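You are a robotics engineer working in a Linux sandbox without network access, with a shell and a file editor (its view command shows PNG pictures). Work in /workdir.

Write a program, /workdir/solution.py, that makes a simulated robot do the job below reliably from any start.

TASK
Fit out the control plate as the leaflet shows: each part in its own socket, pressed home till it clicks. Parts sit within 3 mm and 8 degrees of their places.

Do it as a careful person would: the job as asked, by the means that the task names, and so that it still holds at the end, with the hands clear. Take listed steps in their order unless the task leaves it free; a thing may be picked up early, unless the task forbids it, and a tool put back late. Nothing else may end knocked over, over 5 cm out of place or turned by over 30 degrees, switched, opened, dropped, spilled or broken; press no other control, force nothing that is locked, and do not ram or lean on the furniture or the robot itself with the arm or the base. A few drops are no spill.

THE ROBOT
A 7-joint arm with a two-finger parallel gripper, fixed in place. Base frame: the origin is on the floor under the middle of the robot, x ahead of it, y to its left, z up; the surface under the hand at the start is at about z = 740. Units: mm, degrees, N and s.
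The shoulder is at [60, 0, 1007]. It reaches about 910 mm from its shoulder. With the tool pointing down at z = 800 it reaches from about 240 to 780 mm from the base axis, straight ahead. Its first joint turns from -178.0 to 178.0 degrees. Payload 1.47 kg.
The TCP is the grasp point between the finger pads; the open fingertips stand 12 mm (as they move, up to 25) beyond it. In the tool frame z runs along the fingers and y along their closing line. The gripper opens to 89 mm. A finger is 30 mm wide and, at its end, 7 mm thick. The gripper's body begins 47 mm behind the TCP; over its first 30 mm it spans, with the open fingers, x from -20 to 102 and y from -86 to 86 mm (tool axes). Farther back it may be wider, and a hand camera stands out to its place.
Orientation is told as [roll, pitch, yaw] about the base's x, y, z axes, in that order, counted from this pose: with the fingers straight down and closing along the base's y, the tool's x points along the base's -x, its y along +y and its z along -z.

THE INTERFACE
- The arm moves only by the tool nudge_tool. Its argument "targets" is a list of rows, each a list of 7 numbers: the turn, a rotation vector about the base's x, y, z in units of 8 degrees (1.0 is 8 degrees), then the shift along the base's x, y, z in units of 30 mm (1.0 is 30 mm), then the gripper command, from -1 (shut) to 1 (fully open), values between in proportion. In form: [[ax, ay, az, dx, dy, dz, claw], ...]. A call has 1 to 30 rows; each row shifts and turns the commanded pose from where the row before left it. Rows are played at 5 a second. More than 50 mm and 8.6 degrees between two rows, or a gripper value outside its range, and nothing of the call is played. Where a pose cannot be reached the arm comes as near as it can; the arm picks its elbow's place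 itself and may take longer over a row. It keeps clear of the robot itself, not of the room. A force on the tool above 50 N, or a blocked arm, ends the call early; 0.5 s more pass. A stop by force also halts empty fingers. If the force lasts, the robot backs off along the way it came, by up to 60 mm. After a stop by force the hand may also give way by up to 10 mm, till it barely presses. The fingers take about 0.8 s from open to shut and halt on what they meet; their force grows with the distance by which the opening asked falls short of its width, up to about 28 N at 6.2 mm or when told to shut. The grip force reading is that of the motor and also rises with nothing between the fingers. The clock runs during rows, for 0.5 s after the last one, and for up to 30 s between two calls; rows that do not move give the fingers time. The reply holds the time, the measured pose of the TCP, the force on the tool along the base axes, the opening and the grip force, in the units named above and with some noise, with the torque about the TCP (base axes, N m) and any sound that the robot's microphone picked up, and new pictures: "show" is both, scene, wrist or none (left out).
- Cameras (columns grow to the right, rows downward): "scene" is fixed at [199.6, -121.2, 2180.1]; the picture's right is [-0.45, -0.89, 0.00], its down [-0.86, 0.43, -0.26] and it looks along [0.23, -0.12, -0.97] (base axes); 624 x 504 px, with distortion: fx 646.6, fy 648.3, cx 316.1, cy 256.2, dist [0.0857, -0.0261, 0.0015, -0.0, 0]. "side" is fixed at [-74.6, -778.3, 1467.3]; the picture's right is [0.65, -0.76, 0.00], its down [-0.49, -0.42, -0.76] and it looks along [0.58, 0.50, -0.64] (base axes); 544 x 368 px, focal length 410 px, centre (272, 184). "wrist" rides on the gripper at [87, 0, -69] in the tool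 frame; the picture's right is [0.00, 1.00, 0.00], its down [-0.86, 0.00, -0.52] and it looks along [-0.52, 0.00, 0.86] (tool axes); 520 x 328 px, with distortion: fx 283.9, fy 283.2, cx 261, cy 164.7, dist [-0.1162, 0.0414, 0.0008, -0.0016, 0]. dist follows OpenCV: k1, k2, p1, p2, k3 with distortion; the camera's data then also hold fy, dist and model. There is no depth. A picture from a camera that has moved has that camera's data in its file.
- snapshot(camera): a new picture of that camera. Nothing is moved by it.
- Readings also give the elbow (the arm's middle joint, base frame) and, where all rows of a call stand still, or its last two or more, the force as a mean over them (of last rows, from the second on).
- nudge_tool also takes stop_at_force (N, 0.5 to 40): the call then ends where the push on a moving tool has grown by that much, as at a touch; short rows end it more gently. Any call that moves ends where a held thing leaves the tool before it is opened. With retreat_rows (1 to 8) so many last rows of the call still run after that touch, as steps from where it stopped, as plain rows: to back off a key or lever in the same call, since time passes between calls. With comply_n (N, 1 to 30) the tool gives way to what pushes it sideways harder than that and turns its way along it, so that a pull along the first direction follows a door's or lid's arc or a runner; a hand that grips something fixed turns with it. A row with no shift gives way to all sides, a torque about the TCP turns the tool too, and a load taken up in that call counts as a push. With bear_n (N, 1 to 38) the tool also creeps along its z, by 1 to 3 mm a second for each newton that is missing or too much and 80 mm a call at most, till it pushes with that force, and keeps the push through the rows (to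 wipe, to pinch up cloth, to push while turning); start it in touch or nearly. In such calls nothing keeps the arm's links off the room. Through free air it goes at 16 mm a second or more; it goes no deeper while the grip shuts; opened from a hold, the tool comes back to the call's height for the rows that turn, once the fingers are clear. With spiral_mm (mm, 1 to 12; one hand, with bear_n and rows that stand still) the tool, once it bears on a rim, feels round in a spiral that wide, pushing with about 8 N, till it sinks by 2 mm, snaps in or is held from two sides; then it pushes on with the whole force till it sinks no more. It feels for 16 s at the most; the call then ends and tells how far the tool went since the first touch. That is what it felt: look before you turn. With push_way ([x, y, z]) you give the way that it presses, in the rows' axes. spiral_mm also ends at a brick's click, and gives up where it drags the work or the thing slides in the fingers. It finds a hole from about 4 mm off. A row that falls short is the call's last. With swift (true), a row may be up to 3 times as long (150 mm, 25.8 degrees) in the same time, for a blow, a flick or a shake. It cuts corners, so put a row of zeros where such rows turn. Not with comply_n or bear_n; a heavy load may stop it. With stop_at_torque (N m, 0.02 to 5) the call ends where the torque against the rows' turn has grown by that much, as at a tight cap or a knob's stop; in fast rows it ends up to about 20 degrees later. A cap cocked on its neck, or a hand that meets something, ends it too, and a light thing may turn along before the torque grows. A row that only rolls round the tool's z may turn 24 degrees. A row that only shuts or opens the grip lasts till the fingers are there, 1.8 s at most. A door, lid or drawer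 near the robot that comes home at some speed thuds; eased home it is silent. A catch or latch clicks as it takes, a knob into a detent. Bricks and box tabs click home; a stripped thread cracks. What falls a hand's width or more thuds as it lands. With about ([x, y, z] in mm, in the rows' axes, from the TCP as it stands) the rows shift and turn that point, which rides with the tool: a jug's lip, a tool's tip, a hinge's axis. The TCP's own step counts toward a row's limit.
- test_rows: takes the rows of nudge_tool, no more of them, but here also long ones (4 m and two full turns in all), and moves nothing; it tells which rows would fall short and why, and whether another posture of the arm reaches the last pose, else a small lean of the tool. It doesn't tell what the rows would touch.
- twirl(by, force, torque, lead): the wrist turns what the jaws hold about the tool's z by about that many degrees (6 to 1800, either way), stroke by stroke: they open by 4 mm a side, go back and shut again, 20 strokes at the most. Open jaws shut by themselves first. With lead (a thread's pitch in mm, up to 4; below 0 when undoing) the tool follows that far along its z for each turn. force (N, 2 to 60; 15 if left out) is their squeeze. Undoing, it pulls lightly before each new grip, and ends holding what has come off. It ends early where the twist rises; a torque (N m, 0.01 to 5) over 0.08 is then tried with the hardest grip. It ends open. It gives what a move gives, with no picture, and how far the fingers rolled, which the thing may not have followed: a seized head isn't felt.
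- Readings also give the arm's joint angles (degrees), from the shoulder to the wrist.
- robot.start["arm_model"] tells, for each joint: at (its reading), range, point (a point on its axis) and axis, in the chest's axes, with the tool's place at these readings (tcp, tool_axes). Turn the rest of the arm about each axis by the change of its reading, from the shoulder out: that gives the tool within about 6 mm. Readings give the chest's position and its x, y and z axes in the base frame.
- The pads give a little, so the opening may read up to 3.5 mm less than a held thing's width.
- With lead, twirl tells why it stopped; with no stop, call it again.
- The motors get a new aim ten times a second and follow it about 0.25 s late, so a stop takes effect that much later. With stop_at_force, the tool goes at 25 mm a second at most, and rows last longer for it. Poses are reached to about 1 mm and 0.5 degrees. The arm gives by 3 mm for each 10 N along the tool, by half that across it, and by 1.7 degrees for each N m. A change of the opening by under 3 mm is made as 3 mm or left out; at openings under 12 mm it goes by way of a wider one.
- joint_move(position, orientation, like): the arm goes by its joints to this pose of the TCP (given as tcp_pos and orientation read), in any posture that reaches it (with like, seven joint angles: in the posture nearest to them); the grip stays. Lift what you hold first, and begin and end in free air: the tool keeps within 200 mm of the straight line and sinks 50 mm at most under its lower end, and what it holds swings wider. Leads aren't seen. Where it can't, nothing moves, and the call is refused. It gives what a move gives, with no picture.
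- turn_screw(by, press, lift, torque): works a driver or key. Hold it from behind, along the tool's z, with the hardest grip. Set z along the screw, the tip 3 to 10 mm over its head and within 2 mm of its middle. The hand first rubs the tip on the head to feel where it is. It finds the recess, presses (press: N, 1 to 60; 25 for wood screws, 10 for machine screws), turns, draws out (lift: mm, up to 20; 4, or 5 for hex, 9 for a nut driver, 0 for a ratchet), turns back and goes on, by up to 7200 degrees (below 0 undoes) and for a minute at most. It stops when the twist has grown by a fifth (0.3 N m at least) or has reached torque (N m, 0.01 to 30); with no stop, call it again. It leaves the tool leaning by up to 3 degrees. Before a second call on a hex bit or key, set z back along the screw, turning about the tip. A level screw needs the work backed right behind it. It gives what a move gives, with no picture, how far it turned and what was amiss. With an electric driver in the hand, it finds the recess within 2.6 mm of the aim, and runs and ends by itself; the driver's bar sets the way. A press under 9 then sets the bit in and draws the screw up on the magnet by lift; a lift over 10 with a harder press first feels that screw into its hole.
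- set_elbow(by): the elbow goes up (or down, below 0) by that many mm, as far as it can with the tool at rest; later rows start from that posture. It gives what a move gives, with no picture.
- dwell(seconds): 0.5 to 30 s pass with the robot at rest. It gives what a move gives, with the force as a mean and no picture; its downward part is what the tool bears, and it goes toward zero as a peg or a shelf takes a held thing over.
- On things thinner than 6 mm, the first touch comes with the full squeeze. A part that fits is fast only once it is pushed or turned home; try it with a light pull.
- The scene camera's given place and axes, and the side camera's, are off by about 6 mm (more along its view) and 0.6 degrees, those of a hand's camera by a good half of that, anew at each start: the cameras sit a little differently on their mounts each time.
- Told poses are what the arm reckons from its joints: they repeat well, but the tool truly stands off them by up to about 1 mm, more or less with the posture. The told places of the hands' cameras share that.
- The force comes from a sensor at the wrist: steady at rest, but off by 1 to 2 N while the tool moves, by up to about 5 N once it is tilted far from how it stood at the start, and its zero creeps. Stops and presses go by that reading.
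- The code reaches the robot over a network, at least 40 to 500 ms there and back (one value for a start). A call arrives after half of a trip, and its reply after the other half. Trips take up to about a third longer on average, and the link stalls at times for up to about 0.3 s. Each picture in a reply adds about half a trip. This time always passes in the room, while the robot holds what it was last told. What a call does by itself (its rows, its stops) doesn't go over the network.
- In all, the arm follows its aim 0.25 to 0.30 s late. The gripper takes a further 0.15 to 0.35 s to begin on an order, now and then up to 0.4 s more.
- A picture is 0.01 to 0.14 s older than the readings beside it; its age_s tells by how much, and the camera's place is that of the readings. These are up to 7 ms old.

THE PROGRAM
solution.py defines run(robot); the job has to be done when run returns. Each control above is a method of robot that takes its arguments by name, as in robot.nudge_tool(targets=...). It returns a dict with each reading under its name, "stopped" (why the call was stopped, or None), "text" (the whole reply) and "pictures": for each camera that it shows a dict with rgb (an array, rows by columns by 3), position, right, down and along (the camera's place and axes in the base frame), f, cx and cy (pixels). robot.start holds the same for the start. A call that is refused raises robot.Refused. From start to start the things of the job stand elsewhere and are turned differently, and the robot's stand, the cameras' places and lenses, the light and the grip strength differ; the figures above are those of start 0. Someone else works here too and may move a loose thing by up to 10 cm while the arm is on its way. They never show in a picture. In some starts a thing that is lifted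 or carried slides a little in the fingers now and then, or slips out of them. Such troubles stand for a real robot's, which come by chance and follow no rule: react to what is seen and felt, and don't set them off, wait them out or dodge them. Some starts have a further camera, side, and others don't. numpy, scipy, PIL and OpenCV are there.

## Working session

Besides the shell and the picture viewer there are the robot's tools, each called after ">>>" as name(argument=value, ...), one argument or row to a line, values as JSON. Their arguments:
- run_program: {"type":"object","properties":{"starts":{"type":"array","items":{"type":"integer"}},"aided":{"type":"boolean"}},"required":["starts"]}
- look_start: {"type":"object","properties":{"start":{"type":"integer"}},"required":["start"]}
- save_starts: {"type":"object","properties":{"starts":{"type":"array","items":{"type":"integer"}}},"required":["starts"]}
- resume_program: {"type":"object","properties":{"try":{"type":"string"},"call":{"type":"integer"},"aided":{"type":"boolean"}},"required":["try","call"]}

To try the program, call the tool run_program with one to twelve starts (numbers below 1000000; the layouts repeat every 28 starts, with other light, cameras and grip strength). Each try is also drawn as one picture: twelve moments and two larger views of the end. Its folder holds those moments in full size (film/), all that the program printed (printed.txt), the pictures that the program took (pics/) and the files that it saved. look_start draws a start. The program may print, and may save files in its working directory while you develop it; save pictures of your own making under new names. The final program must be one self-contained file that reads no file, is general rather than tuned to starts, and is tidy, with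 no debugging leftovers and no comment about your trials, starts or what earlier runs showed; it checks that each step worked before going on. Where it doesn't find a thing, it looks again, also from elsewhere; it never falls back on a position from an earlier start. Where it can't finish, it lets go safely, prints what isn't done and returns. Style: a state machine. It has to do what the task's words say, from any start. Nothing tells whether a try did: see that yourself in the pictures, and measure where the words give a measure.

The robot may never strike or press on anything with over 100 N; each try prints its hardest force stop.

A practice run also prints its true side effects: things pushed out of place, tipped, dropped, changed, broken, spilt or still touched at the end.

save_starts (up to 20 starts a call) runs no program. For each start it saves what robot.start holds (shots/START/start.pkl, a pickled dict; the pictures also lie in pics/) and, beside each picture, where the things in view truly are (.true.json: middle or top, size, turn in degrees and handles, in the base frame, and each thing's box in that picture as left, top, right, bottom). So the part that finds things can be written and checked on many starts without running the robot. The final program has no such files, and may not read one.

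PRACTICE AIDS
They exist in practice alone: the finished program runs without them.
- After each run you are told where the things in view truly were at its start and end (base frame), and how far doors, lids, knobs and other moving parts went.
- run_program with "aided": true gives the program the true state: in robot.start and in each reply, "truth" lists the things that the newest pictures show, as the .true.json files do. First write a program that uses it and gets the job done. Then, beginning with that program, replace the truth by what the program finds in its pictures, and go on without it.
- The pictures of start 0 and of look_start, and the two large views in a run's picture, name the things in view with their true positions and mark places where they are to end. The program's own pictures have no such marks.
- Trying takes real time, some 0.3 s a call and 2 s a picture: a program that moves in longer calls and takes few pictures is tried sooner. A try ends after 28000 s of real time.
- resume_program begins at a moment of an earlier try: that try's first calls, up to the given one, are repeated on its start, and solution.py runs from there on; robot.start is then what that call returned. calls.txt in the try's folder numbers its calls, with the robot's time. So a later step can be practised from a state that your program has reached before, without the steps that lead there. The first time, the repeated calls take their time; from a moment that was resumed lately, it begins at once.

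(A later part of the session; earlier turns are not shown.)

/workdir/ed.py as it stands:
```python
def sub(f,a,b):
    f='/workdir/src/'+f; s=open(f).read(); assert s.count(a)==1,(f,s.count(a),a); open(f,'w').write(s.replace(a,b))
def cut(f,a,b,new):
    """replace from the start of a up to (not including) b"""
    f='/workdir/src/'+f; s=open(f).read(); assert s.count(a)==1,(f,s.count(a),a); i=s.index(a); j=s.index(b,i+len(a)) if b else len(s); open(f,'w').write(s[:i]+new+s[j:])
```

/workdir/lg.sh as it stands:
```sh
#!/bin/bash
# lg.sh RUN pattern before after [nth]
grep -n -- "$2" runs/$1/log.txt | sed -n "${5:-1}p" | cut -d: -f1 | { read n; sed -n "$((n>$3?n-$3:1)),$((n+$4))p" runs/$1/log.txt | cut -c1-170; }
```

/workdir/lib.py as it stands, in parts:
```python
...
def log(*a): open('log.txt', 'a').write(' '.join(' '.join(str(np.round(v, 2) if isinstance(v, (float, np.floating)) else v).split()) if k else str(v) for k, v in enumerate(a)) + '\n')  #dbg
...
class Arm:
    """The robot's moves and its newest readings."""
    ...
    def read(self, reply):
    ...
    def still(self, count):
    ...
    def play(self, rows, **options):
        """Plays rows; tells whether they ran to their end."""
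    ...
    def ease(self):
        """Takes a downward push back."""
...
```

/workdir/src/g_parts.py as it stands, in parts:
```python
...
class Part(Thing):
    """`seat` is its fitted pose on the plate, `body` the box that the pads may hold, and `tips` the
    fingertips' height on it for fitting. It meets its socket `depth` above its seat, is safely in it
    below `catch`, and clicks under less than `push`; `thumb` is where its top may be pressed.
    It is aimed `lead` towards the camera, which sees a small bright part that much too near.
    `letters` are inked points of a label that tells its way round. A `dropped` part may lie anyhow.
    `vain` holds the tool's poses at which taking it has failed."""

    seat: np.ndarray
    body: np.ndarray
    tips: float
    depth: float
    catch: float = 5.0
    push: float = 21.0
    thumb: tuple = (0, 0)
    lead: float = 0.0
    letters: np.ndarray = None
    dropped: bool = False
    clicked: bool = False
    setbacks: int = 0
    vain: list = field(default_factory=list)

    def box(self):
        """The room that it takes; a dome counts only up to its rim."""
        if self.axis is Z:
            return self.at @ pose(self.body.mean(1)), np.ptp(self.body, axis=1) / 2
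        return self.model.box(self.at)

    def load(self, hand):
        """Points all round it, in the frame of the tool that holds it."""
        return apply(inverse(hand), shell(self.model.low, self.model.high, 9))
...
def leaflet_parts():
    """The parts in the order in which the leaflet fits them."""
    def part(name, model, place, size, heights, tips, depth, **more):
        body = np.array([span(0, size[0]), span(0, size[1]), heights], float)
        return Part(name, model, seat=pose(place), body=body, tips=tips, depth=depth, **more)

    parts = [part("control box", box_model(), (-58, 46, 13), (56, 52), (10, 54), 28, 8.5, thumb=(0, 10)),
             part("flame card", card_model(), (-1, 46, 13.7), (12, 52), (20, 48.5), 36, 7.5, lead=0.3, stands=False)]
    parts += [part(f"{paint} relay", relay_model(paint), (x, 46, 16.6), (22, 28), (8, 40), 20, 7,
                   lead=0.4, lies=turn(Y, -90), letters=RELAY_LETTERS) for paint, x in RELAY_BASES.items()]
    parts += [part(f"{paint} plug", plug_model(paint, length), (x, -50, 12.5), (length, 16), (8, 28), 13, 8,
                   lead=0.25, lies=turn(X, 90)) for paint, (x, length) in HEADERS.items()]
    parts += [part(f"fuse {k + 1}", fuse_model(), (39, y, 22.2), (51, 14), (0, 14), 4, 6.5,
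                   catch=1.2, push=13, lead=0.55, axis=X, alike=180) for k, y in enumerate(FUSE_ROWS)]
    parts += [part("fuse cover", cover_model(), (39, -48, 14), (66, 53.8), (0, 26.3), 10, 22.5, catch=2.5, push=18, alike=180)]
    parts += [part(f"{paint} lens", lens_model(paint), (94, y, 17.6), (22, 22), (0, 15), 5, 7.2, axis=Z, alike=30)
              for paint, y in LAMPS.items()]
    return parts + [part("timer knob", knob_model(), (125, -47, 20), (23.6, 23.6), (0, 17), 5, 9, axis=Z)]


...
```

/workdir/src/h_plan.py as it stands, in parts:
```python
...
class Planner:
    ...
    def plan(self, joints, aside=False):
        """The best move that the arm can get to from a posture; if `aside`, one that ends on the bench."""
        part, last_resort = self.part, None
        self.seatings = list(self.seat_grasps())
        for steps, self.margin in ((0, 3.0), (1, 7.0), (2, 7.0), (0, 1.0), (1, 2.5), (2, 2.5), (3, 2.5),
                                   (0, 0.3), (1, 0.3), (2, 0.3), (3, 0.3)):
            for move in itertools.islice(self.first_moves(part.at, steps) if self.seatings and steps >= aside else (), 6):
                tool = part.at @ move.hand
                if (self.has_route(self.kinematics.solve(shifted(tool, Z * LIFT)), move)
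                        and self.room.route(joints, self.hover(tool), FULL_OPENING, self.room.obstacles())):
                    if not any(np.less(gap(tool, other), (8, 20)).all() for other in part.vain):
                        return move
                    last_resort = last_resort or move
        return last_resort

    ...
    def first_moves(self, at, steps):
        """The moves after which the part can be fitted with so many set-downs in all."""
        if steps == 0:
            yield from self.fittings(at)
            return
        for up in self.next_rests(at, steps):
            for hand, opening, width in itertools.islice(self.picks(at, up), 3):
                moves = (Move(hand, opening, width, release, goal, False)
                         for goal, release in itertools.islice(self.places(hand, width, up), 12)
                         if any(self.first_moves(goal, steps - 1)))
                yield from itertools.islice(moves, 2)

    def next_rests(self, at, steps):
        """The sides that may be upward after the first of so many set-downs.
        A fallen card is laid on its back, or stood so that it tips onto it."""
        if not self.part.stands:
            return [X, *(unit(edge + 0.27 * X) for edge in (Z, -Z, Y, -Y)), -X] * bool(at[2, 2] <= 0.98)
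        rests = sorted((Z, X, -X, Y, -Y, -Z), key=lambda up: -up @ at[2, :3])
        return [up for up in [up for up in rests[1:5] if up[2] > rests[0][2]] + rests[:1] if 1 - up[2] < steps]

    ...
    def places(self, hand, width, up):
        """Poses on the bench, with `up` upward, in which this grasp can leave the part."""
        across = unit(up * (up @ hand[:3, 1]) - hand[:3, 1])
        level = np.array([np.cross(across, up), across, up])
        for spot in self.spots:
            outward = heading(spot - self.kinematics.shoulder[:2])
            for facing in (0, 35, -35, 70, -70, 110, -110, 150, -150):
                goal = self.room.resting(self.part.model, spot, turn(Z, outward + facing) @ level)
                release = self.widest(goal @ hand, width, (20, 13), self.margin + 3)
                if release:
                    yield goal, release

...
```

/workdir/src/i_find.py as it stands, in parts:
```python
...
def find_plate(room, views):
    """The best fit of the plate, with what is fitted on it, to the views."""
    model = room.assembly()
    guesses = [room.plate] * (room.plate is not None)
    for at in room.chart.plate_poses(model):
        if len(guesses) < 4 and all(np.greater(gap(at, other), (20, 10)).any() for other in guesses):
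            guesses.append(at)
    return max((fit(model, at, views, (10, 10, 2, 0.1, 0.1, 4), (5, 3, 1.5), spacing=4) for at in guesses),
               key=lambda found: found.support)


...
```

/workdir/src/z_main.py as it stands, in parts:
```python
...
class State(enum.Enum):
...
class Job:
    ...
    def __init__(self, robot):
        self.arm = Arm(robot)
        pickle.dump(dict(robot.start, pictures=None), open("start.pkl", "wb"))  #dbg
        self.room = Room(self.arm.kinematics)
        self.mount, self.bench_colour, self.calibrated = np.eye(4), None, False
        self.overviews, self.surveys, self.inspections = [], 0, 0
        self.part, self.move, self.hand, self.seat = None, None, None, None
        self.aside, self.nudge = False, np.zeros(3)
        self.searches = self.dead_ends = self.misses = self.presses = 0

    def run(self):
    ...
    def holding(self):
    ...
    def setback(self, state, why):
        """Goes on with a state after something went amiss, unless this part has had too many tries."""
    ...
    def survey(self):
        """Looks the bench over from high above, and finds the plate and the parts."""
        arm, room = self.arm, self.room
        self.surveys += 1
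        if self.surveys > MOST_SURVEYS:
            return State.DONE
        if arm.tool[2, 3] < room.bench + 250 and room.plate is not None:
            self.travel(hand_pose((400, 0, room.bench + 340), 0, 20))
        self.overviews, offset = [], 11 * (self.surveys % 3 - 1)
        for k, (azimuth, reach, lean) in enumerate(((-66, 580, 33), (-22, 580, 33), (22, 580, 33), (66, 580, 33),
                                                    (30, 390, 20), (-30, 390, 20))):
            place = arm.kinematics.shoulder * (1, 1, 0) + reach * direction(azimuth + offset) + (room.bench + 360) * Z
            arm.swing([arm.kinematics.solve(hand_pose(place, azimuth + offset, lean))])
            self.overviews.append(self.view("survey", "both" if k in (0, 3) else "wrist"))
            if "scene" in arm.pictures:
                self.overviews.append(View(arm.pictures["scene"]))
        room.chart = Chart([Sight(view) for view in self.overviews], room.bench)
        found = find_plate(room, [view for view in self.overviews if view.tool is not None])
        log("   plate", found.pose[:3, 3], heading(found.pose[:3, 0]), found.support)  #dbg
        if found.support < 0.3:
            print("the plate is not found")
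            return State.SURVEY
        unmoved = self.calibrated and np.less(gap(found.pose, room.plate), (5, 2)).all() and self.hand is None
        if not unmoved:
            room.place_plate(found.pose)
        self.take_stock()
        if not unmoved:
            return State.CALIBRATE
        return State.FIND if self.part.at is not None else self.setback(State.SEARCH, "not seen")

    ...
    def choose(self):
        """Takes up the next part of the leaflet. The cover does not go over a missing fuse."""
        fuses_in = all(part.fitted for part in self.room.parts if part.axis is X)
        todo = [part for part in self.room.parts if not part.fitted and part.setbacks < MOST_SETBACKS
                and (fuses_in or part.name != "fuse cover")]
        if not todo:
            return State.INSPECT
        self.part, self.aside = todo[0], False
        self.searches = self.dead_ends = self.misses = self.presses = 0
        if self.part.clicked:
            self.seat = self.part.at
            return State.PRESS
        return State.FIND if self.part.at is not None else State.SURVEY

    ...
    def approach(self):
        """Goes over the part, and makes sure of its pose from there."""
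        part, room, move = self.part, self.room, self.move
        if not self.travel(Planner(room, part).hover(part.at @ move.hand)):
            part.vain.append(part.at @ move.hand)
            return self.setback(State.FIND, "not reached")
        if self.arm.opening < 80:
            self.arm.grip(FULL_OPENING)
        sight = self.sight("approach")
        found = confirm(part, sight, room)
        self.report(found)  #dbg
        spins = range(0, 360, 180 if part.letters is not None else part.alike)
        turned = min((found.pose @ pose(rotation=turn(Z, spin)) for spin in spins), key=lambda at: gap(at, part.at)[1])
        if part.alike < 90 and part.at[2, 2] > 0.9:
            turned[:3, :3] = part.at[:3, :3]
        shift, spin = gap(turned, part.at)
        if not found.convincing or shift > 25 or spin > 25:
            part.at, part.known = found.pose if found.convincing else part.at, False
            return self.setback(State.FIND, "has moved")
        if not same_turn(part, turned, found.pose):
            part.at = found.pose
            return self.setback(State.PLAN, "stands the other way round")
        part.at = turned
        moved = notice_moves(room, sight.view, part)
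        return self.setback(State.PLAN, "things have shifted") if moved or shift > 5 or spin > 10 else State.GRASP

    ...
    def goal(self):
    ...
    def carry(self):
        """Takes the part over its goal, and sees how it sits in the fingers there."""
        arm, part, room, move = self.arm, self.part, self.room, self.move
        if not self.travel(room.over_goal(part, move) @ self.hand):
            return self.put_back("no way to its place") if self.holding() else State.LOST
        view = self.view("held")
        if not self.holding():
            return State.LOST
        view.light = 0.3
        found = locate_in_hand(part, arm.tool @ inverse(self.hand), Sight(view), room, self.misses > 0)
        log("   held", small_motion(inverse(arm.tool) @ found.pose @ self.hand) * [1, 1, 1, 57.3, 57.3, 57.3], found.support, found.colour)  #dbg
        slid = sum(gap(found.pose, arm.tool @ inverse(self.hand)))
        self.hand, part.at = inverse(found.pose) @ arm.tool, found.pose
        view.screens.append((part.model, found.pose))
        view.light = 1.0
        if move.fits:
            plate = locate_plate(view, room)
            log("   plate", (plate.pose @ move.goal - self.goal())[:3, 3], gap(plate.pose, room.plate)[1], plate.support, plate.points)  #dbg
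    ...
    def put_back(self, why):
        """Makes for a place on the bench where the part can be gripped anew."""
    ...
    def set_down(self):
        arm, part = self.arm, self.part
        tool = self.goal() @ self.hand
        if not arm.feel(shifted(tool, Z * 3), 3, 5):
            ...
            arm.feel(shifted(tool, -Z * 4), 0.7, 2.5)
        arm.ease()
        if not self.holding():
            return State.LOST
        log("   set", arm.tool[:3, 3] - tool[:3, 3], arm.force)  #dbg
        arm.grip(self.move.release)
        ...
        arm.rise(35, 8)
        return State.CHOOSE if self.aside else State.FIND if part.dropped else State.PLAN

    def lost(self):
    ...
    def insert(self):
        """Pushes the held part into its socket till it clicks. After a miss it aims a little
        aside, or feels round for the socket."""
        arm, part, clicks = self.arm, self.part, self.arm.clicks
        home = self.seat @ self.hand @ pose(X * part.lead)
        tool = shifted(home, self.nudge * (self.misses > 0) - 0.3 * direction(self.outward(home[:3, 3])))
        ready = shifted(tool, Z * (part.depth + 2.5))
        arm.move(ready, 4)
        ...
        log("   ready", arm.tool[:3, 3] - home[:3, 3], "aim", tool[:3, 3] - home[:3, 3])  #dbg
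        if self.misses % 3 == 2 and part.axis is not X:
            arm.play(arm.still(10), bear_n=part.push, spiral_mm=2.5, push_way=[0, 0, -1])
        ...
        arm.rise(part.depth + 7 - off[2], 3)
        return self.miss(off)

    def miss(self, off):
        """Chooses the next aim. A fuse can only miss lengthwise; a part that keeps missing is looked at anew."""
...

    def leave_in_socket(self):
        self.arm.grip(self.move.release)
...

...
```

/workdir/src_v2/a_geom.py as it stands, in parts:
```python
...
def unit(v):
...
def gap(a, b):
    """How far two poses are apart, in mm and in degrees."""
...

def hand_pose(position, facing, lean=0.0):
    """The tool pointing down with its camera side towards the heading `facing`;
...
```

```bash
cd /workdir && cat cd2.py && python3 - <<'E'
from ed import *
sub('h_plan.py','''        A fallen card is laid on its back, or stood so that it tips onto it."""
        if not self.part.stands:
            return [X, *(unit(edge + 0.27 * X) for edge in (Z, -Z, Y, -Y)), -X] * bool(at[2, 2] <= 0.98)
''','''        A fallen card can rest on its faces and on its sides."""
        if not self.part.stands:
            return [X, Y, -Y, -X][:2 + steps] * bool(at[2, 2] <= 0.98)
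''')
sub('h_plan.py','''                         if any(self.first_moves(goal, steps - 1)))
''','''                         if not among(goal, [at, *self.part.former], 30, 25) and any(self.first_moves(goal, steps - 1)))
''')
sub('h_plan.py','''if not any(np.less(gap(tool, other), (8, 20)).all() for other in part.vain):''','''if not among(tool, part.vain, 8, 20):''')
sub('a_geom.py','''def hand_pose(''','''def among(at, poses, mm, degrees):
    """Whether a pose is about the same as one of the others."""
    return any(np.less(gap(at, other), (mm, degrees)).all() for other in poses)


def hand_pose(''')
sub('g_parts.py','''    `vain` holds the tool's poses at which taking it has failed."""''','''    `vain` holds the tool's poses at which taking it has failed, `former` the poses it was set down in."""''')
sub('g_parts.py','''    vain: list = field(default_factory=list)
''','''    vain: list = field(default_factory=list)
    former: list = field(default_factory=list)
''')
sub('i_find.py','''all(np.greater(gap(at, other), (20, 10)).any() for other in guesses)''','''not among(at, guesses, 20, 10)''')
sub('z_main.py','''np.less(gap(found.pose, room.plate), (5, 2)).all()''','''among(found.pose, [room.plate], 5, 2)''')
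E
python3 build.py lib; timeout 400 python3 /tmp/a.py | tail -30
```

```text
from dv import *
run='015_start28'; p=pk(run,23); room,part=rm(run,p,True)
S=[sg(pk(run,n),room,part) for n in (22,23)]
f=locate(part,S,room,50); part.at=f.pose; print(f.pose.round(2),f.support,f.colour)
P=Planner(room,part); P.seatings=list(P.seat_grasps()); P.margin=1
lean=lambda T:int(round(np.degrees(np.arccos(-T[2,2]))))
print(len(P.seatings),[ (lean(part.at@h),o,w) for h,o,w in P.picks(part.at,Z)][:9],[ (lean(part.at@h),o,w) for h,o,w in P.picks(part.at,-X)][:9])
for up in (X,-X):
    rest=next(r for r in part.rests() if r[2]@up>.9)
    for yaw in (0,90,180,270):
        at=room.resting(part.model,P.spots[0],turn(Z,yaw)@rest)
        print(up,yaw,[(lean(at@h),lean(room.plate@part.seat@h),round(P.space(room.plate@part.seat@h,w+4,w),1)) for h,o,w in P.picks(at,Z)][:12])
part.at=f.pose; q=p['q']
for k in range(3):
    m=Planner(room,part).plan(q); print(m and (lean(part.at@m.hand),m.width,m.fits,lean((room.plate@m.goal if m.fits else m.goal)@m.hand),m.goal[2,:3].round(2)))
    if not m or m.fits: break
    part.at=m.goal
    if abs(m.goal[2,0])<.9: part.at=room.resting(part.model,m.goal[:2,3],turn(Z,30)@turn(Y,-90))
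 [ 390. -350.]
 [ 255. -620.]
 [ 645.   10.]
 [ 570.  265.]
 [ 375. -200.]
 [ 345. -425.]]
1 7.0 55 -35 49.599999999999994 [ 413. -464.] [0. 1. 0.] True True
1 7.0 55 -35 49.599999999999994 [ 414. -417.] [0. 1. 0.] True True
1 7.0 50 -40 49.599999999999994 [ 414. -417.] [0. 1. 0.] True True
1 7.0 50 -40 49.599999999999994 [ 410. -515.] [0. 1. 0.] True True
1 7.0 60 -30 49.599999999999994 [ 425. -425.] [ 0. -1.  0.] True True
1 7.0 60 -30 49.599999999999994 [ 412. -416.] [ 0. -1.  0.] True True
1.146371603012085
2 7.0 55 -35 49.599999999999994 [ 380. -441.] [0. 1. 0.] True True
2 7.0 55 -35 49.599999999999994 [ 413. -464.] [0. 1. 0.] True True
2 7.0 50 -40 49.599999999999994 [ 384. -427.] [0. 1. 0.] True True
2 7.0 50 -40 49.599999999999994 [ 414. -417.] [0. 1. 0.] True True
2 7.0 60 -30 49.599999999999994 [ 425. -425.] [ 0. -1.  0.] True True
2 7.0 60 -30 49.599999999999994 [ 412. -416.] [ 0. -1.  0.] True True
1.4730725288391113
1 2.5 55 -35 49.599999999999994 [ 413. -464.] [0. 1. 0.] True True
1 2.5 55 -35 49.599999999999994 [ 430. -437.] [0. 1. 0.] True True
1 2.5 -25 65 49.599999999999994 [ 430. -439.] [0. 1. 0.] True True
1 2.5 -25 65 49.599999999999994 [ 415. -501.] [0. 1. 0.] True True
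1 2.5 50 -40 49.599999999999994 [ 414. -417.] [0. 1. 0.] True True
1 2.5 50 -40 49.599999999999994 [ 410. -515.] [0. 1. 0.] True True
0.8739941120147705
[1. 0. 0.] []
[0. 1. 0.] [(55, np.float64(49.599999999999994)), (-25, np.float64(49.599999999999994)), (50, np.float64(49.599999999999994))]
[-0. -1. -0.] [(60, np.float64(49.599999999999994)), (55, np.float64(49.599999999999994)), (-25, np.float64(49.599999999999994))]
```

```bash
cd /workdir && python3 - <<'E'
from ed import *
sub('h_plan.py','if not among(goal, [at, *self.part.former], 30, 25) and any','if not among(goal, [at], 30, 25) and any')
sub('h_plan.py','''                if release:
                    yield goal, release''','''                if release and not among(goal, self.part.former, 30, 25):
                    yield goal, release''')
sub('z_main.py','''            part.at, part.known = found.pose if found.convincing else part.at, False
''','''            part.at, part.known = found.pose if found.convincing else part.at, False
            part.dropped |= bool(part.former)
''')
sub('z_main.py','''        arm.ease()
        if not self.holding():
            return State.LOST
        log("   set"''','''        part.former.append(self.goal())
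        if "blocked" in str(arm.stopped):
            return self.put_back("the arm met something")
        arm.ease()
        if not self.holding():
            return State.LOST
        log("   set"''')
sub('z_main.py','''        return State.CHOOSE if self.aside else State.FIND if part.dropped else State.PLAN
''','''        state = State.CHOOSE if self.aside else State.FIND if part.dropped else State.PLAN
        return self.setback(state, "was set down once more") if len(part.former) > 5 else state
''')
sub('g_parts.py','`former` the poses it was set down in','`former` its goals on the bench')
E
./lg.sh 017_start28 "INSERT fuse 2" 5 5; n=$(grep -m1 "INSERT fuse 2" runs/017_start28/log.txt | sed 's/.*#//;s/ .*//'); sed -n "$((n+1)),$((n+10))p" runs/017_start28/trace.txt | cut -c1-200
python3 sv.py 017_start28 /tmp/m.png 4 2 180,120,340,280 77 82 83 93
```

```text
1086 #609 CARRY fuse 2
   route (40, 2, [[72, -194], [39, -60]])
   v 82 held
   held [-0.1 0.11 -0. -0. -0.02 -0.1 ] 0.72 0.43
   plate [0.12 0.41 0.22] 0.13 0.73 1565
1091 #613 INSERT fuse 2
   ready [-0.57 0.15 8.21] aim [-0.25 0.16 0. ]
   pushed [-0.47 -0.45 2.41] [0. 0.4 1.2] 0
** fuse 2: stayed on the rim of its socket
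1100 #617 CARRY fuse 2
   v 83 held
613 1091.7 [ 524.1 -289.5  806.1] q[-31.   26.4  -1.  109.8   0.6  43.7  58. ] F[0.2 0.1 0. ] T[-0.06 -0.02 -0.02] o14.1  
614 1093.6 [ 523.6 -289.6  800.8] q[-31.1  27.2  -1.  109.4   0.9  43.8  57.8] F[0.1 0.3 0.1] T[-0.08 -0.03 -0.03] o14.1  
615 1097.3 [ 523.7 -290.2  795. ] q[-30.8  27.6  -1.3 110.1   0.7  42.1  57.9] F[0.  0.4 1.2] T[-0.12  0.02 -0.06] o14.1  stopped in row 14: the force on the tool changed b
616 1098.5 [ 523.7 -290.2  795. ] q[-30.9  27.6  -1.3 110.1   0.8  42.1  57.9] F[0.1 0.3 0.8] T[-0.06  0.05 -0.02] o14.1  
617 1100.3 [ 523.8 -289.9  805.7] q[-31.   26.5  -1.2 109.6   0.9  43.9  57.3] F[ 0.4  0.3 -0.1] T[-0.08  0.01 -0.03] o14.1  
618 1101.5 [ 523.8 -289.8  805.5] q[-30.9  26.5  -1.3 109.6   1.   43.9  57.7] F[0.3 0.2 0. ] T[-0.06  0.   -0.03] o14.1  
619 1102.6 [ 524.1 -289.   806.1] q[-30.8  26.5  -1.2 109.6   1.   44.   57.8] F[0.3 0.2 0.1] T[-0.06 -0.01 -0.04] o14.1  
620 1104.6 [ 524.2 -289.   801.5] q[-30.8  27.   -1.3 109.7   1.   43.4  57.8] F[0.5 0.2 0.2] T[-0.06  0.02 -0.02] o14.1  
621 1106.0 [ 523.4 -290.   801.7] q[-30.8  26.9  -1.4 109.8   1.1  43.4  58.1] F[0.4 0.1 0.1] T[-0.06  0.02 -0.03] o14.1  
622 1107.4 [ 523.6 -288.3  801.4] q[-30.7  26.8  -1.3 109.9   1.   43.3  57.8] F[0.4 0.3 0. ] T[-0.08  0.02 -0.03] o14.1  
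```

View /tmp/m.png

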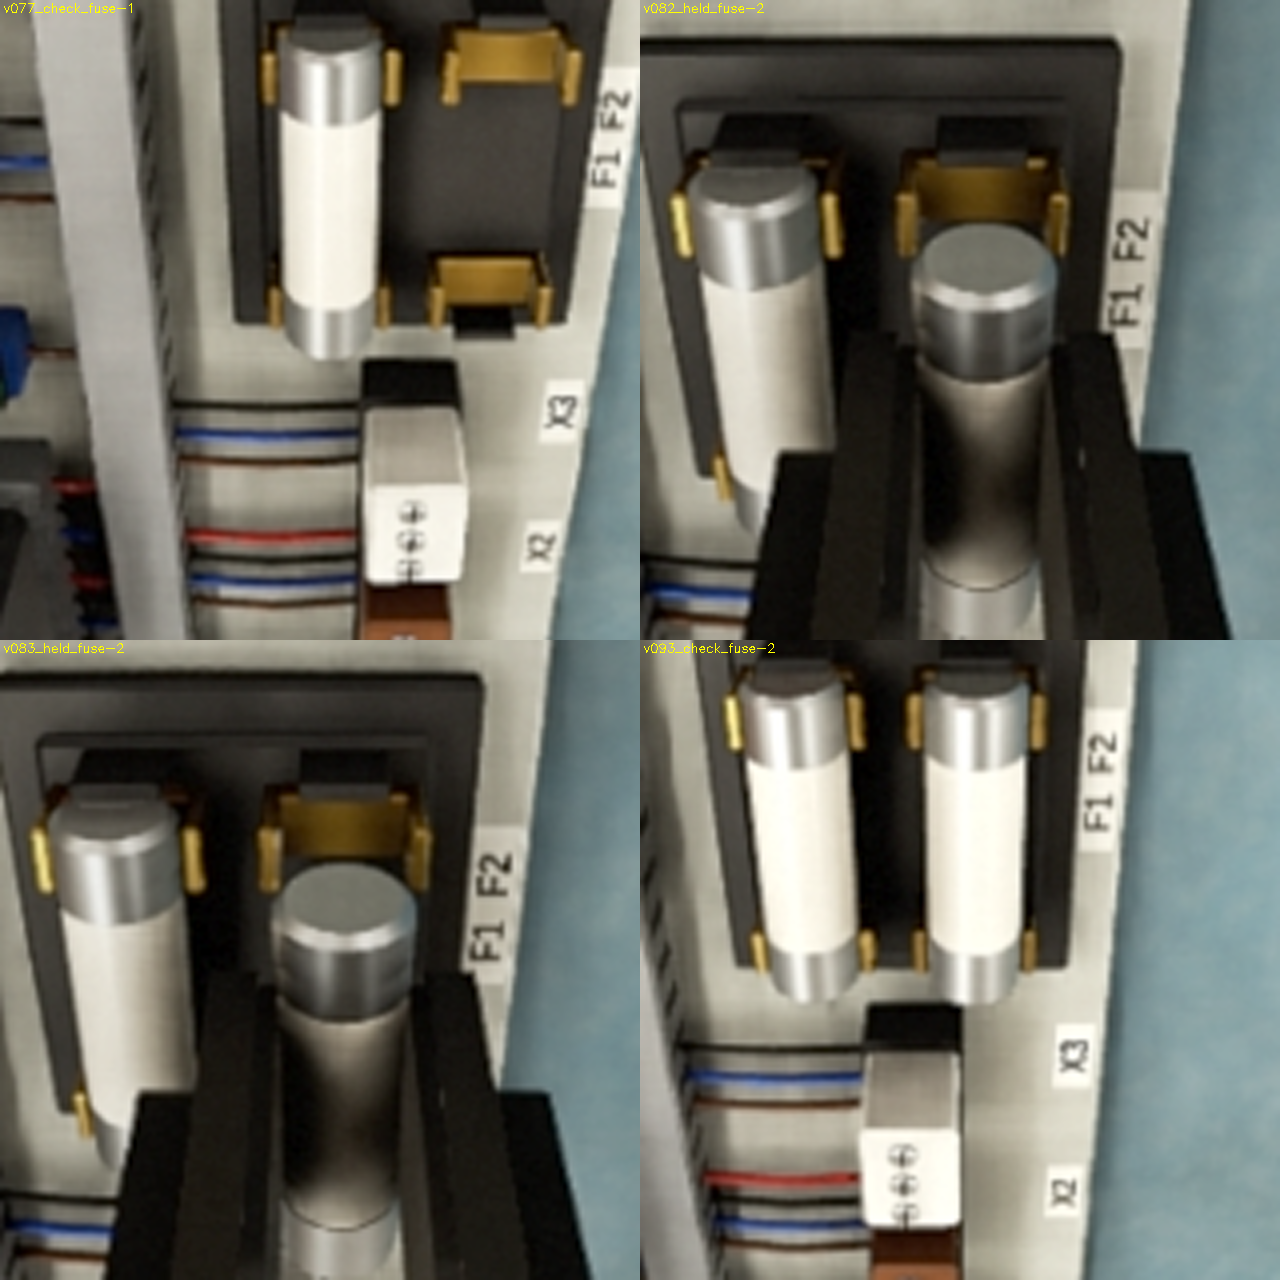

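```bash
cd /workdir && cat > x8.py <<'E'
import builtins
def run(robot):
    P=builtins.print
    class K: pass
    Arm.__init__=lambda self,robot:(setattr(self,'robot',robot),setattr(self,'claw',-1.0),setattr(self,'clicks',0),self.read(robot.start))[0]
    arm=Arm(robot); home=np.array([523.7+.47,-290.2+.45,795-2.41]); start=arm.tool.copy()
    P('start',arm.tool[:3,3]-home,arm.force)
    # slow descent without stop
    for k in range(14):
        arm.play([[0,0,0,0,0,-0.7/30,-1]]+arm.still(3))
        P(k,arm.tool[:3,3]-home,arm.force,arm.reply['wrist_torque'],arm.reply.get('heard'),gap(arm.tool,start)[1])
        if arm.clicks or arm.force[2]>24: break
    arm.ease(); P(arm.tool[:3,3]-home,arm.force)
E
python3 build.py x8.py
```

```text
(no output)
```

>>> resume_program(
  try="017_start28",
  call=616,
)

```text
start 28: the program ran to its end; ended at 1126 s after 18 calls; force stops 0; side effects: cp plate is still touched; cp fuse1 is still touched; picture: runs/018_start28/film.png
truly, at the start (base frame, mm): control plate middle [584.0, -251.0, 762.0], turned -91.0 degrees; control box middle [407.0, -108.0, 767.0], turned 50.0 degrees; orange relay middle [442.0, -341.0, 751.0], turned 166.0 degrees; blue relay middle [366.0, -572.0, 751.0], turned 42.0 degrees; yellow relay middle [715.0, -228.0, 751.0], turned -72.0 degrees; flame card middle [617.0, 16.0, 770.0], turned -98.0 degrees; green terminal plug middle [645.0, 150.0, 748.0], turned 83.0 degrees; brown terminal plug middle [719.0, -132.0, 748.0], turned -124.0 degrees; white terminal plug middle [389.0, -10.0, 748.0], turned 157.0 degrees; ceramic fuse middle [523.0, -570.0, 747.0], turned -120.0 degrees; ceramic fuse middle [437.0, -245.0, 747.0], turned -6.0 degrees; fuse cover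 middle [402.0, -461.0, 753.0], turned -142.0 degrees; red lamp lens middle [557.0, -626.0, 749.0], turned -154.0 degrees; green lamp lens middle [403.0, -199.0, 749.0], turned -24.0 degrees; timer knob middle [743.0, -75.0, 749.0], turned 88.0 degrees; plug block middle [621.0, 48.0, 746.0], turned -98.0 degrees
truly, at the end (base frame, mm): control plate middle [584.0, -251.0, 762.0], turned -91.0 degrees; control box middle [631.0, -194.0, 781.0], turned -91.0 degrees; orange relay middle [630.0, -290.0, 777.0], turned -91.0 degrees; blue relay middle [630.0, -331.0, 777.0], turned -91.0 degrees; yellow relay middle [629.0, -372.0, 777.0], turned -91.0 degrees; flame card middle [630.0, -251.0, 779.0], turned -91.0 degrees; green terminal plug middle [535.0, -143.0, 767.0], turned -91.0 degrees; brown terminal plug middle [535.0, -193.0, 767.0], turned -90.0 degrees; white terminal plug middle [535.0, -231.0, 767.0], turned -90.0 degrees; ceramic fuse middle [524.0, -290.0, 772.0], turned -90.0 degrees; ceramic fuse middle [549.0, -291.0, 769.0], turned -91.0 degrees; fuse cover middle [402.0, -461.0, 753.0], turned -142.0 degrees; red lamp lens middle [557.0, -626.0, 749.0], turned -154.0 degrees; green lamp lens middle [403.0, -199.0, 749.0], turned -24.0 degrees; timer knob middle [743.0, -75.0, 749.0], turned 88.0 degrees; fuse cradle middle [610.0, -445.0, 744.0], turned -90.0 degrees
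start [-0.37 -0.55  2.01] [0.1 0.3 0.8]
0 [-0.37 -0.55  2.01] [-0.3  0.8  2.9] [-0.11, 0.05, -0.07] None 0.0
1 [-0.37 -0.55  2.01] [0.2 0.5 2.8] [-0.07, 0.03, -0.01] None 0.09999999999999992
2 [-0.37 -0.55  2.01] [-0.8  1.3  5. ] [-0.1, 0.1, -0.04] None 0.14166795858575745
3 [-0.27 -0.55  2.01] [-1.8  1.8  6.8] [-0.1, 0.09, -0.04] None 0.14166795858575745
4 [-0.27 -0.55  2.01] [-1.7  1.8  6.9] [-0.1, 0.1, -0.05] None 0.14166795858575745
5 [-0.27 -0.55  2.01] [-2.7  2.3  8.6] [-0.06, 0.12, -0.03] None 0.14166795858575745
6 [-0.27 -0.55  2.01] [-3.6  2.8 10.6] [-0.05, 0.14, -0.04] None 0.1734567916842138
7 [-0.27 -0.55  1.91] [-4.3  3.3 12.4] [-0.04, 0.17, -0.05] None 0.1734567916842138
8 [-0.27 -0.55  1.91] [-4.5  3.3 12.3] [-0.06, 0.15, -0.04] None 0.1734567916842138
9 [-0.27 -0.45  1.91] [-5.3  3.9 14.2] [-0.07, 0.19, -0.06] None 0.1734567916842138
10 [-0.27 -0.45  1.91] [-6.2  4.5 16. ] [-0.06, 0.2, -0.06] None 0.1734567916842138
11 [-0.27 -0.45  1.91] [-6.2  4.6 16. ] [-0.09, 0.22, -0.06] None 0.1734567916842138
12 [-0.27 -0.45  1.91] [-7.   5.1 17.8] [-0.08, 0.25, -0.07] None 0.24516259193350035
13 [-0.27 -0.45  1.91] [-7.9  5.6 19.6] [-0.09, 0.26, -0.06] None 0.24516259193350035
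[-0.27 -0.65  2.01] [0.8 0.  0.9]
```

```bash
cd /workdir && python3 - <<'E'
from ed import *
sub('g_parts.py','(51, 14), (0, 14), 4, 6.5,','(51, 14), (0, 14), 6.5, 6.5,')
sub('g_parts.py','lead=0.55','lead=0.4')
cut('z_main.py','    def miss(self, off):','    def leave_in_socket','''    def likeliest_offset(self):
        """Where the socket most likely is from where it was seen, given the places at which
        the part has missed it. A fuse can only miss lengthwise."""
        steps = np.linspace(-2, 2, 21)
        places = np.array(list(itertools.product(steps, [0] if self.part.axis is X else steps, [0]))) @ self.seat[:3, :3].T
        odds = np.exp(-(places ** 2).sum(1))
        for missed in self.misses:
            odds *= 1 - 0.9 * np.exp(-1.4 * ((places - missed)[:, :2] ** 2).sum(1))
        return places[odds.argmax()]

''')
sub('z_main.py','''        return self.miss(off)
''','''        self.misses.append(off)
        if len(self.misses) < 6:
            return self.setback(State.CARRY, "stayed on the rim of its socket")
        self.misses, part.dropped = [], True
        return self.put_back("does not go into its socket")
''')
sub('z_main.py','self.nudge * (self.misses > 0) - 0.3','self.likeliest_offset() - 0.3')
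sub('z_main.py','if self.misses % 3 == 2 and','if len(self.misses) % 3 == 2 and')
sub('z_main.py','room, self.misses > 0)','room, bool(self.misses))')
sub('z_main.py','''        self.aside, self.nudge = False, np.zeros(3)
        self.searches = self.dead_ends = self.misses = self.presses = 0
''','''        self.aside, self.misses = False, []
        self.searches = self.dead_ends = self.presses = 0
''')
sub('z_main.py','''        self.part, self.aside = todo[0], False
        self.searches = self.dead_ends = self.misses = self.presses = 0
''','''        self.part, self.aside, self.misses = todo[0], False, []
        self.searches = self.dead_ends = self.presses = 0
''')
sub('z_main.py','''        """Pushes the held part into its socket till it clicks. After a miss it aims a little
        aside, or feels round for the socket."""''','''        """Pushes the held part into its socket till it clicks. After a miss it aims a little aside,
        or feels round for the socket; a part that keeps missing is set down and looked at anew."""''')
E
grep -n "misses\|nudge\b" src/z_main.py; ./lg.sh 017_start54 "white plug: slid" 14 50 | grep -v "^   v \|HOP\|hop by"
```

```text
36:        self.aside, self.misses = False, []
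215:        self.part, self.aside, self.misses = todo[0], False, []
362:        found = locate_in_hand(part, arm.tool @ inverse(self.hand), Sight(view), room, bool(self.misses))
436:        if len(self.misses) % 3 == 2 and part.axis is not X:
452:        self.misses.append(off)
453:        if len(self.misses) < 6:
455:        self.misses, part.dropped = [], True
464:        for missed in self.misses:
   found [-29.24 -36.22 -3.35] 120.17 up [-0. -1. 0.] 0.79 0.91 rival -0.12 key 
   found [0.08 0.2 0.15] 0.17 up [-0. -1. 0.] 0.79 0.92 rival -0.11 key 
813 #490 PLAN white plug
   move [455. -58. 749.] -30 43.0 23.0 43.0 (60, array([480., -65.]))
813 #490 APPROACH white plug
   found [-1.19 -0.29 0.03] 0.14 up [-0. -1. 0.] 0.71 0.88 rival -1.59 key 
822 #494 GRASP white plug
   grip [ 0.1 0.03 -0.87] 23.2 27.7 [ 1. -0.7 0.1]
831 #499 CARRY white plug
   route (25, 9, [[-28, -222], [-21, -190]])
   held [-9.17 -0.25 8.4 -0. 15.99 -0.13] 0.74 0.92
** white plug: slid in the fingers
855 #516 CARRY white plug
   route (25, 2, [[-22, -191], [-21, -189]])
   held [ 0.02 -0.04 -0. 0.04 0. -0.09] 0.7 0.92
860 #520 SET_DOWN white plug
   set [-0.27 0.1 -4.42] [ 0.7 -0.5 -0.4]
870 #525 FIND white plug
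   found [17.49 8.59 -6.13] 90.04 up [-0. -1. -0.] 0.8 0.92 rival -0.12 key 
   found [-0.1 -0.15 -0.37] 0.2 up [-0. -1. -0.] 0.79 0.92 rival -0.12 key 
885 #535 PLAN white plug
   move [485. -63. 748.] 0 43.0 23.0 43.0 (0, array([466., -63.]))
885 #535 APPROACH white plug
   found [ 0.11 -0.19 0.19] 0.92 up [-0. -1. 0.] 0.82 0.94 rival -1.76 key 
894 #538 GRASP white plug
   grip [ 0.12 -0.16 0.04] 22.8 28.3 [ 0.7 -0.7 -0.3]
904 #543 CARRY white plug
   route (25, 2, [[-41, -149], [-31, -166]])
   held [-0.45 0.17 1.45 0.09 1.68 -0.16] 0.83 0.88
908 #547 SET_DOWN white plug
   set [-0.35 -0.01 -0.11] [ 0.5 -0.4 -0.3]
917 #552 FIND white plug
   found [-0.63 0.1 0.1 ] 0.3 up [ 0. -1. -0.] 0.73 0.91 rival -0.18 key 
   found [-0.1 -0.04 -0.19] 0.12 up [ 0. -1. -0.] 0.76 0.86 rival -0.14 key 
930 #560 PLAN white plug
   move [465. -63. 748.] -30 43.0 23.0 43.0 (60, array([480., -65.]))
930 #560 APPROACH white plug
   found [0.5 0.1 0.3] 0.16 up [ 0. -1. 0.] 0.74 0.94 rival -1.68 key 
939 #564 GRASP white plug
   grip [ 0.32 -0.32 -0.39] 22.8 28.3 [ 0.7 -0.2 0.2]
950 #571 CARRY white plug
   route (25, 8, [[-30, -156], [-21, -191]])
   held [-8.72 -0.18 7.79 0.06 16.29 -0.14] 0.74 0.92
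** white plug: slid in the fingers
966 #582 CARRY white plug
   route (25, 2, [[-21, -191], [-21, -190]])
   held [ 0.08 0.07 -0. 0.04 0.01 -0.01] 0.75 0.92
971 #586 SET_DOWN white plug
   set [ 0.19 -0.29 -3.74] [ 1.4 -0.1 -0.1]
981 #592 FIND white plug
```

```bash
cd /workdir && ./lg.sh 017_start54 "white plug: slid" 14 150 | grep "^   v \|held \[\|set \[\|move\|found" | paste -sd' ' | sed 's/   v /\nv /g' | cut -c1-220; cat th3.py
```

```text
   found [-29.24 -36.22 -3.35] 120.17 up [-0. -1. 0.] 0.79 0.91 rival -0.12 key  
v 64 key    found [0.08 0.2 0.15] 0.17 up [-0. -1. 0.] 0.79 0.92 rival -0.11 key     move [455. -58. 749.] -30 43.0 23.0 43.0 (60, array([480., -65.])) 
v 65 approach    found [-1.19 -0.29 0.03] 0.14 up [-0. -1. 0.] 0.71 0.88 rival -1.59 key  
v 66 held    held [-9.17 -0.25 8.4 -0. 15.99 -0.13] 0.74 0.92 
v 67 held    held [ 0.02 -0.04 -0. 0.04 0. -0.09] 0.7 0.92    set [-0.27 0.1 -4.42] [ 0.7 -0.5 -0.4] 
v 68 find    found [17.49 8.59 -6.13] 90.04 up [-0. -1. -0.] 0.8 0.92 rival -0.12 key  
v 69 key    found [-0.1 -0.15 -0.37] 0.2 up [-0. -1. -0.] 0.79 0.92 rival -0.12 key     move [485. -63. 748.] 0 43.0 23.0 43.0 (0, array([466., -63.])) 
v 70 approach    found [ 0.11 -0.19 0.19] 0.92 up [-0. -1. 0.] 0.82 0.94 rival -1.76 key  
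v 71 held    held [-0.45 0.17 1.45 0.09 1.68 -0.16] 0.83 0.88    set [-0.35 -0.01 -0.11] [ 0.5 -0.4 -0.3] 
v 72 find    found [-0.63 0.1 0.1 ] 0.3 up [ 0. -1. -0.] 0.73 0.91 rival -0.18 key  
v 73 key    found [-0.1 -0.04 -0.19] 0.12 up [ 0. -1. -0.] 0.76 0.86 rival -0.14 key     move [465. -63. 748.] -30 43.0 23.0 43.0 (60, array([480., -65.])) 
v 74 approach    found [0.5 0.1 0.3] 0.16 up [ 0. -1. 0.] 0.74 0.94 rival -1.68 key  
v 75 held    held [-8.72 -0.18 7.79 0.06 16.29 -0.14] 0.74 0.92 
v 76 held    held [ 0.08 0.07 -0. 0.04 0.01 -0.01] 0.75 0.92    set [ 0.19 -0.29 -3.74] [ 1.4 -0.1 -0.1] 
v 77 find    found [18.72 9.24 -6.12] 90.04 up [-0. -1. -0.] 0.8 0.91 rival -0.12 key  
v 78 key    found [ 0.03 -0.19 -0.06] 0.42 up [-0. -1. -0.] 0.79 0.92 rival -0.1 key     move [486. -62. 749.] 0 43.0 23.0 43.0 (0, array([466., -63.])) 
v 79 approach    found [0.38 0.11 0.12] 0.59 up [-0. -1. -0.] 0.82 0.94 rival -1.75 key  
v 80 held    held [-0.01 0.13 -0. 0.05 -0.06 -0.05] 0.84 0.84    set [-0.05 -0.14 0.16] [ 1.2 -0.3 -0.1] 
v 81 find    found [-0.41 -0.07 0.11] 0.19 up [-0. -1. -0.] 0.69 0.92 rival -0.19 key  
v 82 key    found [-0.11 -0.03 -0.07] 0.17 up [ 0. -1. -0.] 0.73 0.9 rival -0.11 key     move [465. -63. 749.] -30 43.0 23.0 43.0 (60, array([480., -65.])) 
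v 83 approach    found [0.33 0.06 0.02] 0.06 up [ 0. -1. -0.] 0.73 0.94 rival -1.68 key  
v 84 held    held [-8.1 -0.19 7.23 -0.04 16.54 -0.12] 0.75 0.93 
v 85 held    held [ 0.26 0.1 0. 0.09 0.05 -0.12] 0.76 0.93    set [ 0.56 -0.22 -3.93] [ 1.4 -0.8 0.1] 
v 86 find    found [16.53 8.43 -6.12] 90.05 up [-0. -1. -0.] 0.78 0.91 rival -0.09 key  
v 87 key    found [-0.02 -0.16 -0.13] 0.47 up [-0. -1. -0.] 0.79 0.92 rival -0.11 key     move [484. -63. 749.] 0 43.0 23.0 43.0 (0, array([466., -63.])) 
v 88 approach    found [ 0.55 -0.11 0.1 ] 1.03 up [-0. -1. 0.] 0.81 0.94 rival -1.75 key  
v 89 held    held [ 0.16 0.14 0. -0.09 -0.05 0.04] 0.78 0.84    set [0.15 0.04 0.08] [ 1.1 -0.8 0. ] 
v 90 find    found [-0.24 0.37 0.07] 0.05 up [-0. -1. -0.] 0.7 0.91 rival -0.14 key  
v 91 key    found [-0.33 -0.15 -0.28] 0.29 up [ 0. -1. -0.] 0.74 0.87 rival -0.11 key     move [465. -63. 748.] -30 43.0 23.0 43.0 (60, array([480., -65.])) 
v 92 approach    found [ 0.28 -0.23 0.11] 0.05 up [ 0. -1. -0.] 0.75 0.95 rival -1.7 key  
v 93 held    held [-6.91 -0.1 5.63 0.06 16.65 -0.12] 0.76 0.92 
v 94 held    held [ 0. 0.08 0. 0.02 -0.03 -0.01] 0.77 0.91    set [ 0.59 0.22 -2.66] [ 1.6 -1. 0.1] 
v 95 find    found [18.52 9.65 -6.14] 90.04 up [-0. -1. -0.] 0.8 0.92 rival -0.11 key  
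v 96 key    found [ 0.05 -0.22 -0.01] 0.08 up [-0. -1. -0.] 0.79 0.92 rival -0.11 key     move [486. -62. 749.] 0 43.0 23.0 43.0 (0, array([466., -63.])) 
v 97 approach    found [0.46 0.02 0.12] 0.27 up [-0. -1. -0.] 0.8 0.93 rival -1.73 key  
v 98 held    held [ 0.01 0.12 -0. -0.02 -0.05 -0.05] 0.83 0.85    set [ 0.14 -0.37 0.2 ] [ 1.6 -0.7 0.2]
from dv import *
for f in sorted(sum((glob.glob(f'runs/{g}') for g in sys.argv[1:]),[])):
    p=pickle.load(open(f,'rb')); run=f.split('/')[1]; room,part=rm(run,p); v=vw(p); v.light=.3; S=Sight(v); at=p['tool']@inverse(p['hand']); ax=v.tool[:3,:3]
    free=locate_in_hand(part,at,S,room,False)
    firm=refine(part,at,[S],(1,.3,.06,.2,.15,.3),ax,[(PLATE,room.plate)],(3,1.5,1))
    m=part.model.middle; d=lambda T:(apply(T,m)-apply(at,m))@ax
    t=min([t for t in p['truth'] if t['name']==truth_name(part)],key=lambda t:np.linalg.norm(apply(at,m)-t['centre']),default=None)
    tr=(np.array(t['centre'])+(0,0,room.bench-740)-apply(at,m))@ax if t else np.zeros(3)
    pit=lambda T:(turn_vector(T[:3,:3]@at[:3,:3].T)@ax)[1]
    print(f"{run[9:]:3s}{f.split('/')[2][1:4]} {part.name[:11]:11s} firm {d(firm.pose)[0]:4.1f} {firm.support:.2f} free {d(free.pose)[0]:4.1f} {d(free.pose)[2]:4.1f} {pit(free.pose):4.1f} {free.support:.2f} true {tr[0]:4.1f} {tr[2]:4.1f} {t and min(t['tilt'],abs(90-t['tilt']))}")
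```

```bash
cd /workdir && python3 th3.py "017_start54/v0[6-9]*_held_white*"; python3 sv.py 017_start54 /tmp/m.png 1.2 2 - 74 75 76 77; n=$(grep -m2 "GRASP white plug" runs/017_start54/log.txt | tail -1 | sed 's/.*#//;s/ .*//'); sed -n "564,592p" runs/017_start54/trace.txt | cut -c1-200
```

```text
54 066 white plug  firm  0.3 0.59 free -1.7  7.5 16.0 0.74 true -0.1  1.5 0
54 067 white plug  firm  0.0 0.70 free  0.0 -0.0  0.0 0.70 true  0.9 -6.4 16
54 071 white plug  firm  1.2 0.74 free  0.1  1.5  1.7 0.83 true -0.7  1.1 2
54 075 white plug  firm  0.4 0.59 free -0.9  6.9 16.3 0.74 true -0.3  0.3 0
54 076 white plug  firm  0.1 0.75 free  0.1 -0.0  0.0 0.75 true  0.5 -6.7 17
54 080 white plug  firm -0.0 0.84 free -0.0 -0.0 -0.1 0.84 true -0.6 -0.5 0
54 084 white plug  firm  0.4 0.57 free -0.2  6.1 16.5 0.75 true  0.1  0.5 0
54 085 white plug  firm  0.3 0.76 free  0.3  0.0  0.0 0.76 true  0.4 -5.6 16
54 089 white plug  firm  0.1 0.78 free  0.1 -0.0 -0.1 0.78 true -1.0  0.3 0
54 093 white plug  firm  0.1 0.54 free  0.9  4.5 16.6 0.76 true -0.1  0.1 0
54 094 white plug  firm -0.0 0.76 free -0.0  0.0 -0.0 0.77 true -1.1 -4.2 16
54 098 white plug  firm -0.0 0.84 free -0.0 -0.0 -0.1 0.83 true -0.7  0.4 0
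563 938.9 [492.8 -67.6 822.2] q[ -9.   28.5  -0.1 102.4   0.3  79.1   0. ] F[1.  0.  0.2] T[-0.03  0.1   0.  ] o88.8  
564 939.9 [492.7 -67.5 822.4] q[ -9.   28.4  -0.1 102.4   0.3  79.1   0. ] F[ 0.7 -0.1  0.1] T[-0.02  0.08  0.  ] o88.8  
565 941.7 [493.6 -67.1 815.3] q[ -8.8  29.4  -0.1 102.2   0.   78.5   0.1] F[ 0.4 -0.3  0.1] T[ 0.02  0.03 -0.03] o42.4  
566 943.8 [494.2 -67.3 780.3] q[ -8.7  32.7  -0.1 103.4   0.   73.7   0.1] F[ 0.7 -0.2  0.1] T[-0.01  0.06 -0.01] o42.4  
567 945.2 [493.1 -66.7 773.1] q[ -8.7  33.3  -0.1 103.8   0.   72.7   0.2] F[ 1.3 -0.4  0.3] T[ 0.02  0.15 -0.02] o42.4  
568 946.5 [494.3 -67.2 773.2] q[ -8.7  33.9  -0.1 102.9   0.1  73.5   0.1] F[ 0.8 -0.4 -0.1] T[ 0.03  0.1  -0.02] o42.4  
569 947.8 [493.9 -67.3 772.2] q[ -8.9  33.5   0.  103.6   0.3  72.6  -0.3] F[0.8 0.  0. ] T[-0.02  0.08 -0.01] o42.4  
570 949.4 [494.  -67.3 772.3] q[ -8.9  33.5   0.  103.6   0.3  72.6  -0.3] F[ 0.7 -0.2  0.2] T[-0.01  0.1  -0.02] o22.8  
571 950.9 [493.5 -66.8 786.1] q[ -8.9  31.9   0.  103.6   0.3  74.2  -0.3] F[ 0.8 -0.3 -0.4] T[ 0.01  0.1  -0.02] o22.8  
572 952.0 [493.2 -66.7 797.8] q[ -8.9  30.6   0.  103.4   0.3  75.6  -0.3] F[ 0.9 -0.3 -0.1] T[ 0.03  0.09 -0.01] o22.8  
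573 953.2 [488.7 -68.1 803.6] q[ -5.6  20.4  -0.9 117.5  -5.9  60.5   3.5] F[ 1.4 -0.2 -0.2] T[ 0.01  0.18 -0.03] o22.8  
574 954.3 [483.4 -68.9 806.8] q[ -4.   11.9  -1.4 130.3 -13.1  45.4   4.4] F[ 0.9 -0.3 -0.4] T[ 0.04  0.12 -0.04] o22.8  
575 955.5 [479.1 -70.3 809.4] q[ -4.6   5.1  -2.5 142.1 -19.5  28.8   2.8] F[ 0.5 -0.4 -0.6] T[ 0.06  0.06 -0.02] o22.8  
576 956.8 [474.2 -71.4 809.5] q[ -7.4   1.2  -3.7 152.5 -18.9  10.1  -7.7] F[ 1.1 -0.5 -0.1] T[0.1  0.17 0.01] o22.8  
577 958.3 [494.8 -86.2 816.8] q[-18.4   4.3  -1.3 151.4 -48.7  -2.6  12.3] F[ 0.6  0.1 -0.8] T[ 0.03  0.08 -0.02] o22.8  
578 959.8 [468.4 -72.1 807.8] q[-29.3   7.8  -0.1 149.2 -85.9 -15.2  38.5] F[ 0.9 -0.5 -0.1] T[0.09 0.13 0.05] o22.8  
579 962.7 [464.  -74.1 804.1] q[-32.2  18.4  -5.9 156.4 -62.4 -41.4   1.4] F[ 0.8 -0.6 -0.5] T[0.12 0.09 0.08] o22.8  
580 964.0 [459.2 -75.4 794.2] q[-46.1  38.6   0.1 151.3 -67.2 -63.6 -10.6] F[ 0.8 -0.9 -0.2] T[0.1  0.1  0.14] o22.8  
581 965.0 [458.7 -75.3 781.2] q[-46.   41.5   0.1 150.4 -66.2 -64.1 -12.5] F[ 1.1  0.  -0.3] T[0.05 0.11 0.05] o22.8  
582 966.1 [458.8 -75.4 781.4] q[-46.   41.5   0.1 150.4 -66.2 -64.1 -12.5] F[ 1.1 -0.2 -0.3] T[0.06 0.11 0.06] o22.8  
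583 967.8 [458.3 -75.2 800.8] q[-46.3  36.9  -0.1 151.8 -68.1 -63.   -9.4] F[ 0.9 -0.6 -0.5] T[0.12 0.08 0.11] o22.8  
584 969.1 [460.2 -75.9 805.7] q[-41.6  21.2  -0.9 151.2 -76.4 -41.8  10.6] F[ 1.  -0.6 -0.4] T[0.11 0.13 0.09] o22.8  
585 970.2 [459.7 -74.1 793.3] q[-41.1  23.5  -0.8 151.6 -72.9 -42.1   7.3] F[ 0.9 -0.6 -0.2] T[0.1  0.12 0.08] o22.8  
586 971.2 [459.6 -74.  793.5] q[-41.1  23.5  -0.8 151.7 -73.  -42.2   7.3] F[ 0.8 -0.5 -0.2] T[0.1  0.12 0.07] o22.8  
587 973.4 [459.  -75.2 783.5] q[-40.8  25.8  -1.  151.9 -70.  -43.4   3.3] F[ 1.2 -0.6 -0.5] T[0.12 0.14 0.11] o22.8  
588 974.6 [460.  -75.2 783.6] q[-40.8  25.8  -1.  151.7 -70.  -43.4   3.4] F[ 1.2 -0.3 -0.5] T[0.08 0.13 0.07] o22.8  
589 977.3 [459.9 -75.3 777. ] q[-40.8  27.2  -1.  150.9 -70.4 -43.2   3.2] F[ 1.4 -0.2 -0.1] T[0.05 0.2  0.07] o22.8  
590 978.4 [459.9 -75.4 777.1] q[-40.8  27.2  -1.  150.9 -70.4 -43.2   3.2] F[ 1.4 -0.1 -0.1] T[0.05 0.19 0.07] o22.8  
591 980.0 [459.9 -75.4 777.1] q[-40.8  27.2  -1.  150.9 -70.4 -43.2   3.2] F[ 1.3 -0.2  0.1] T[0.06 0.18 0.08] o42.8  
```

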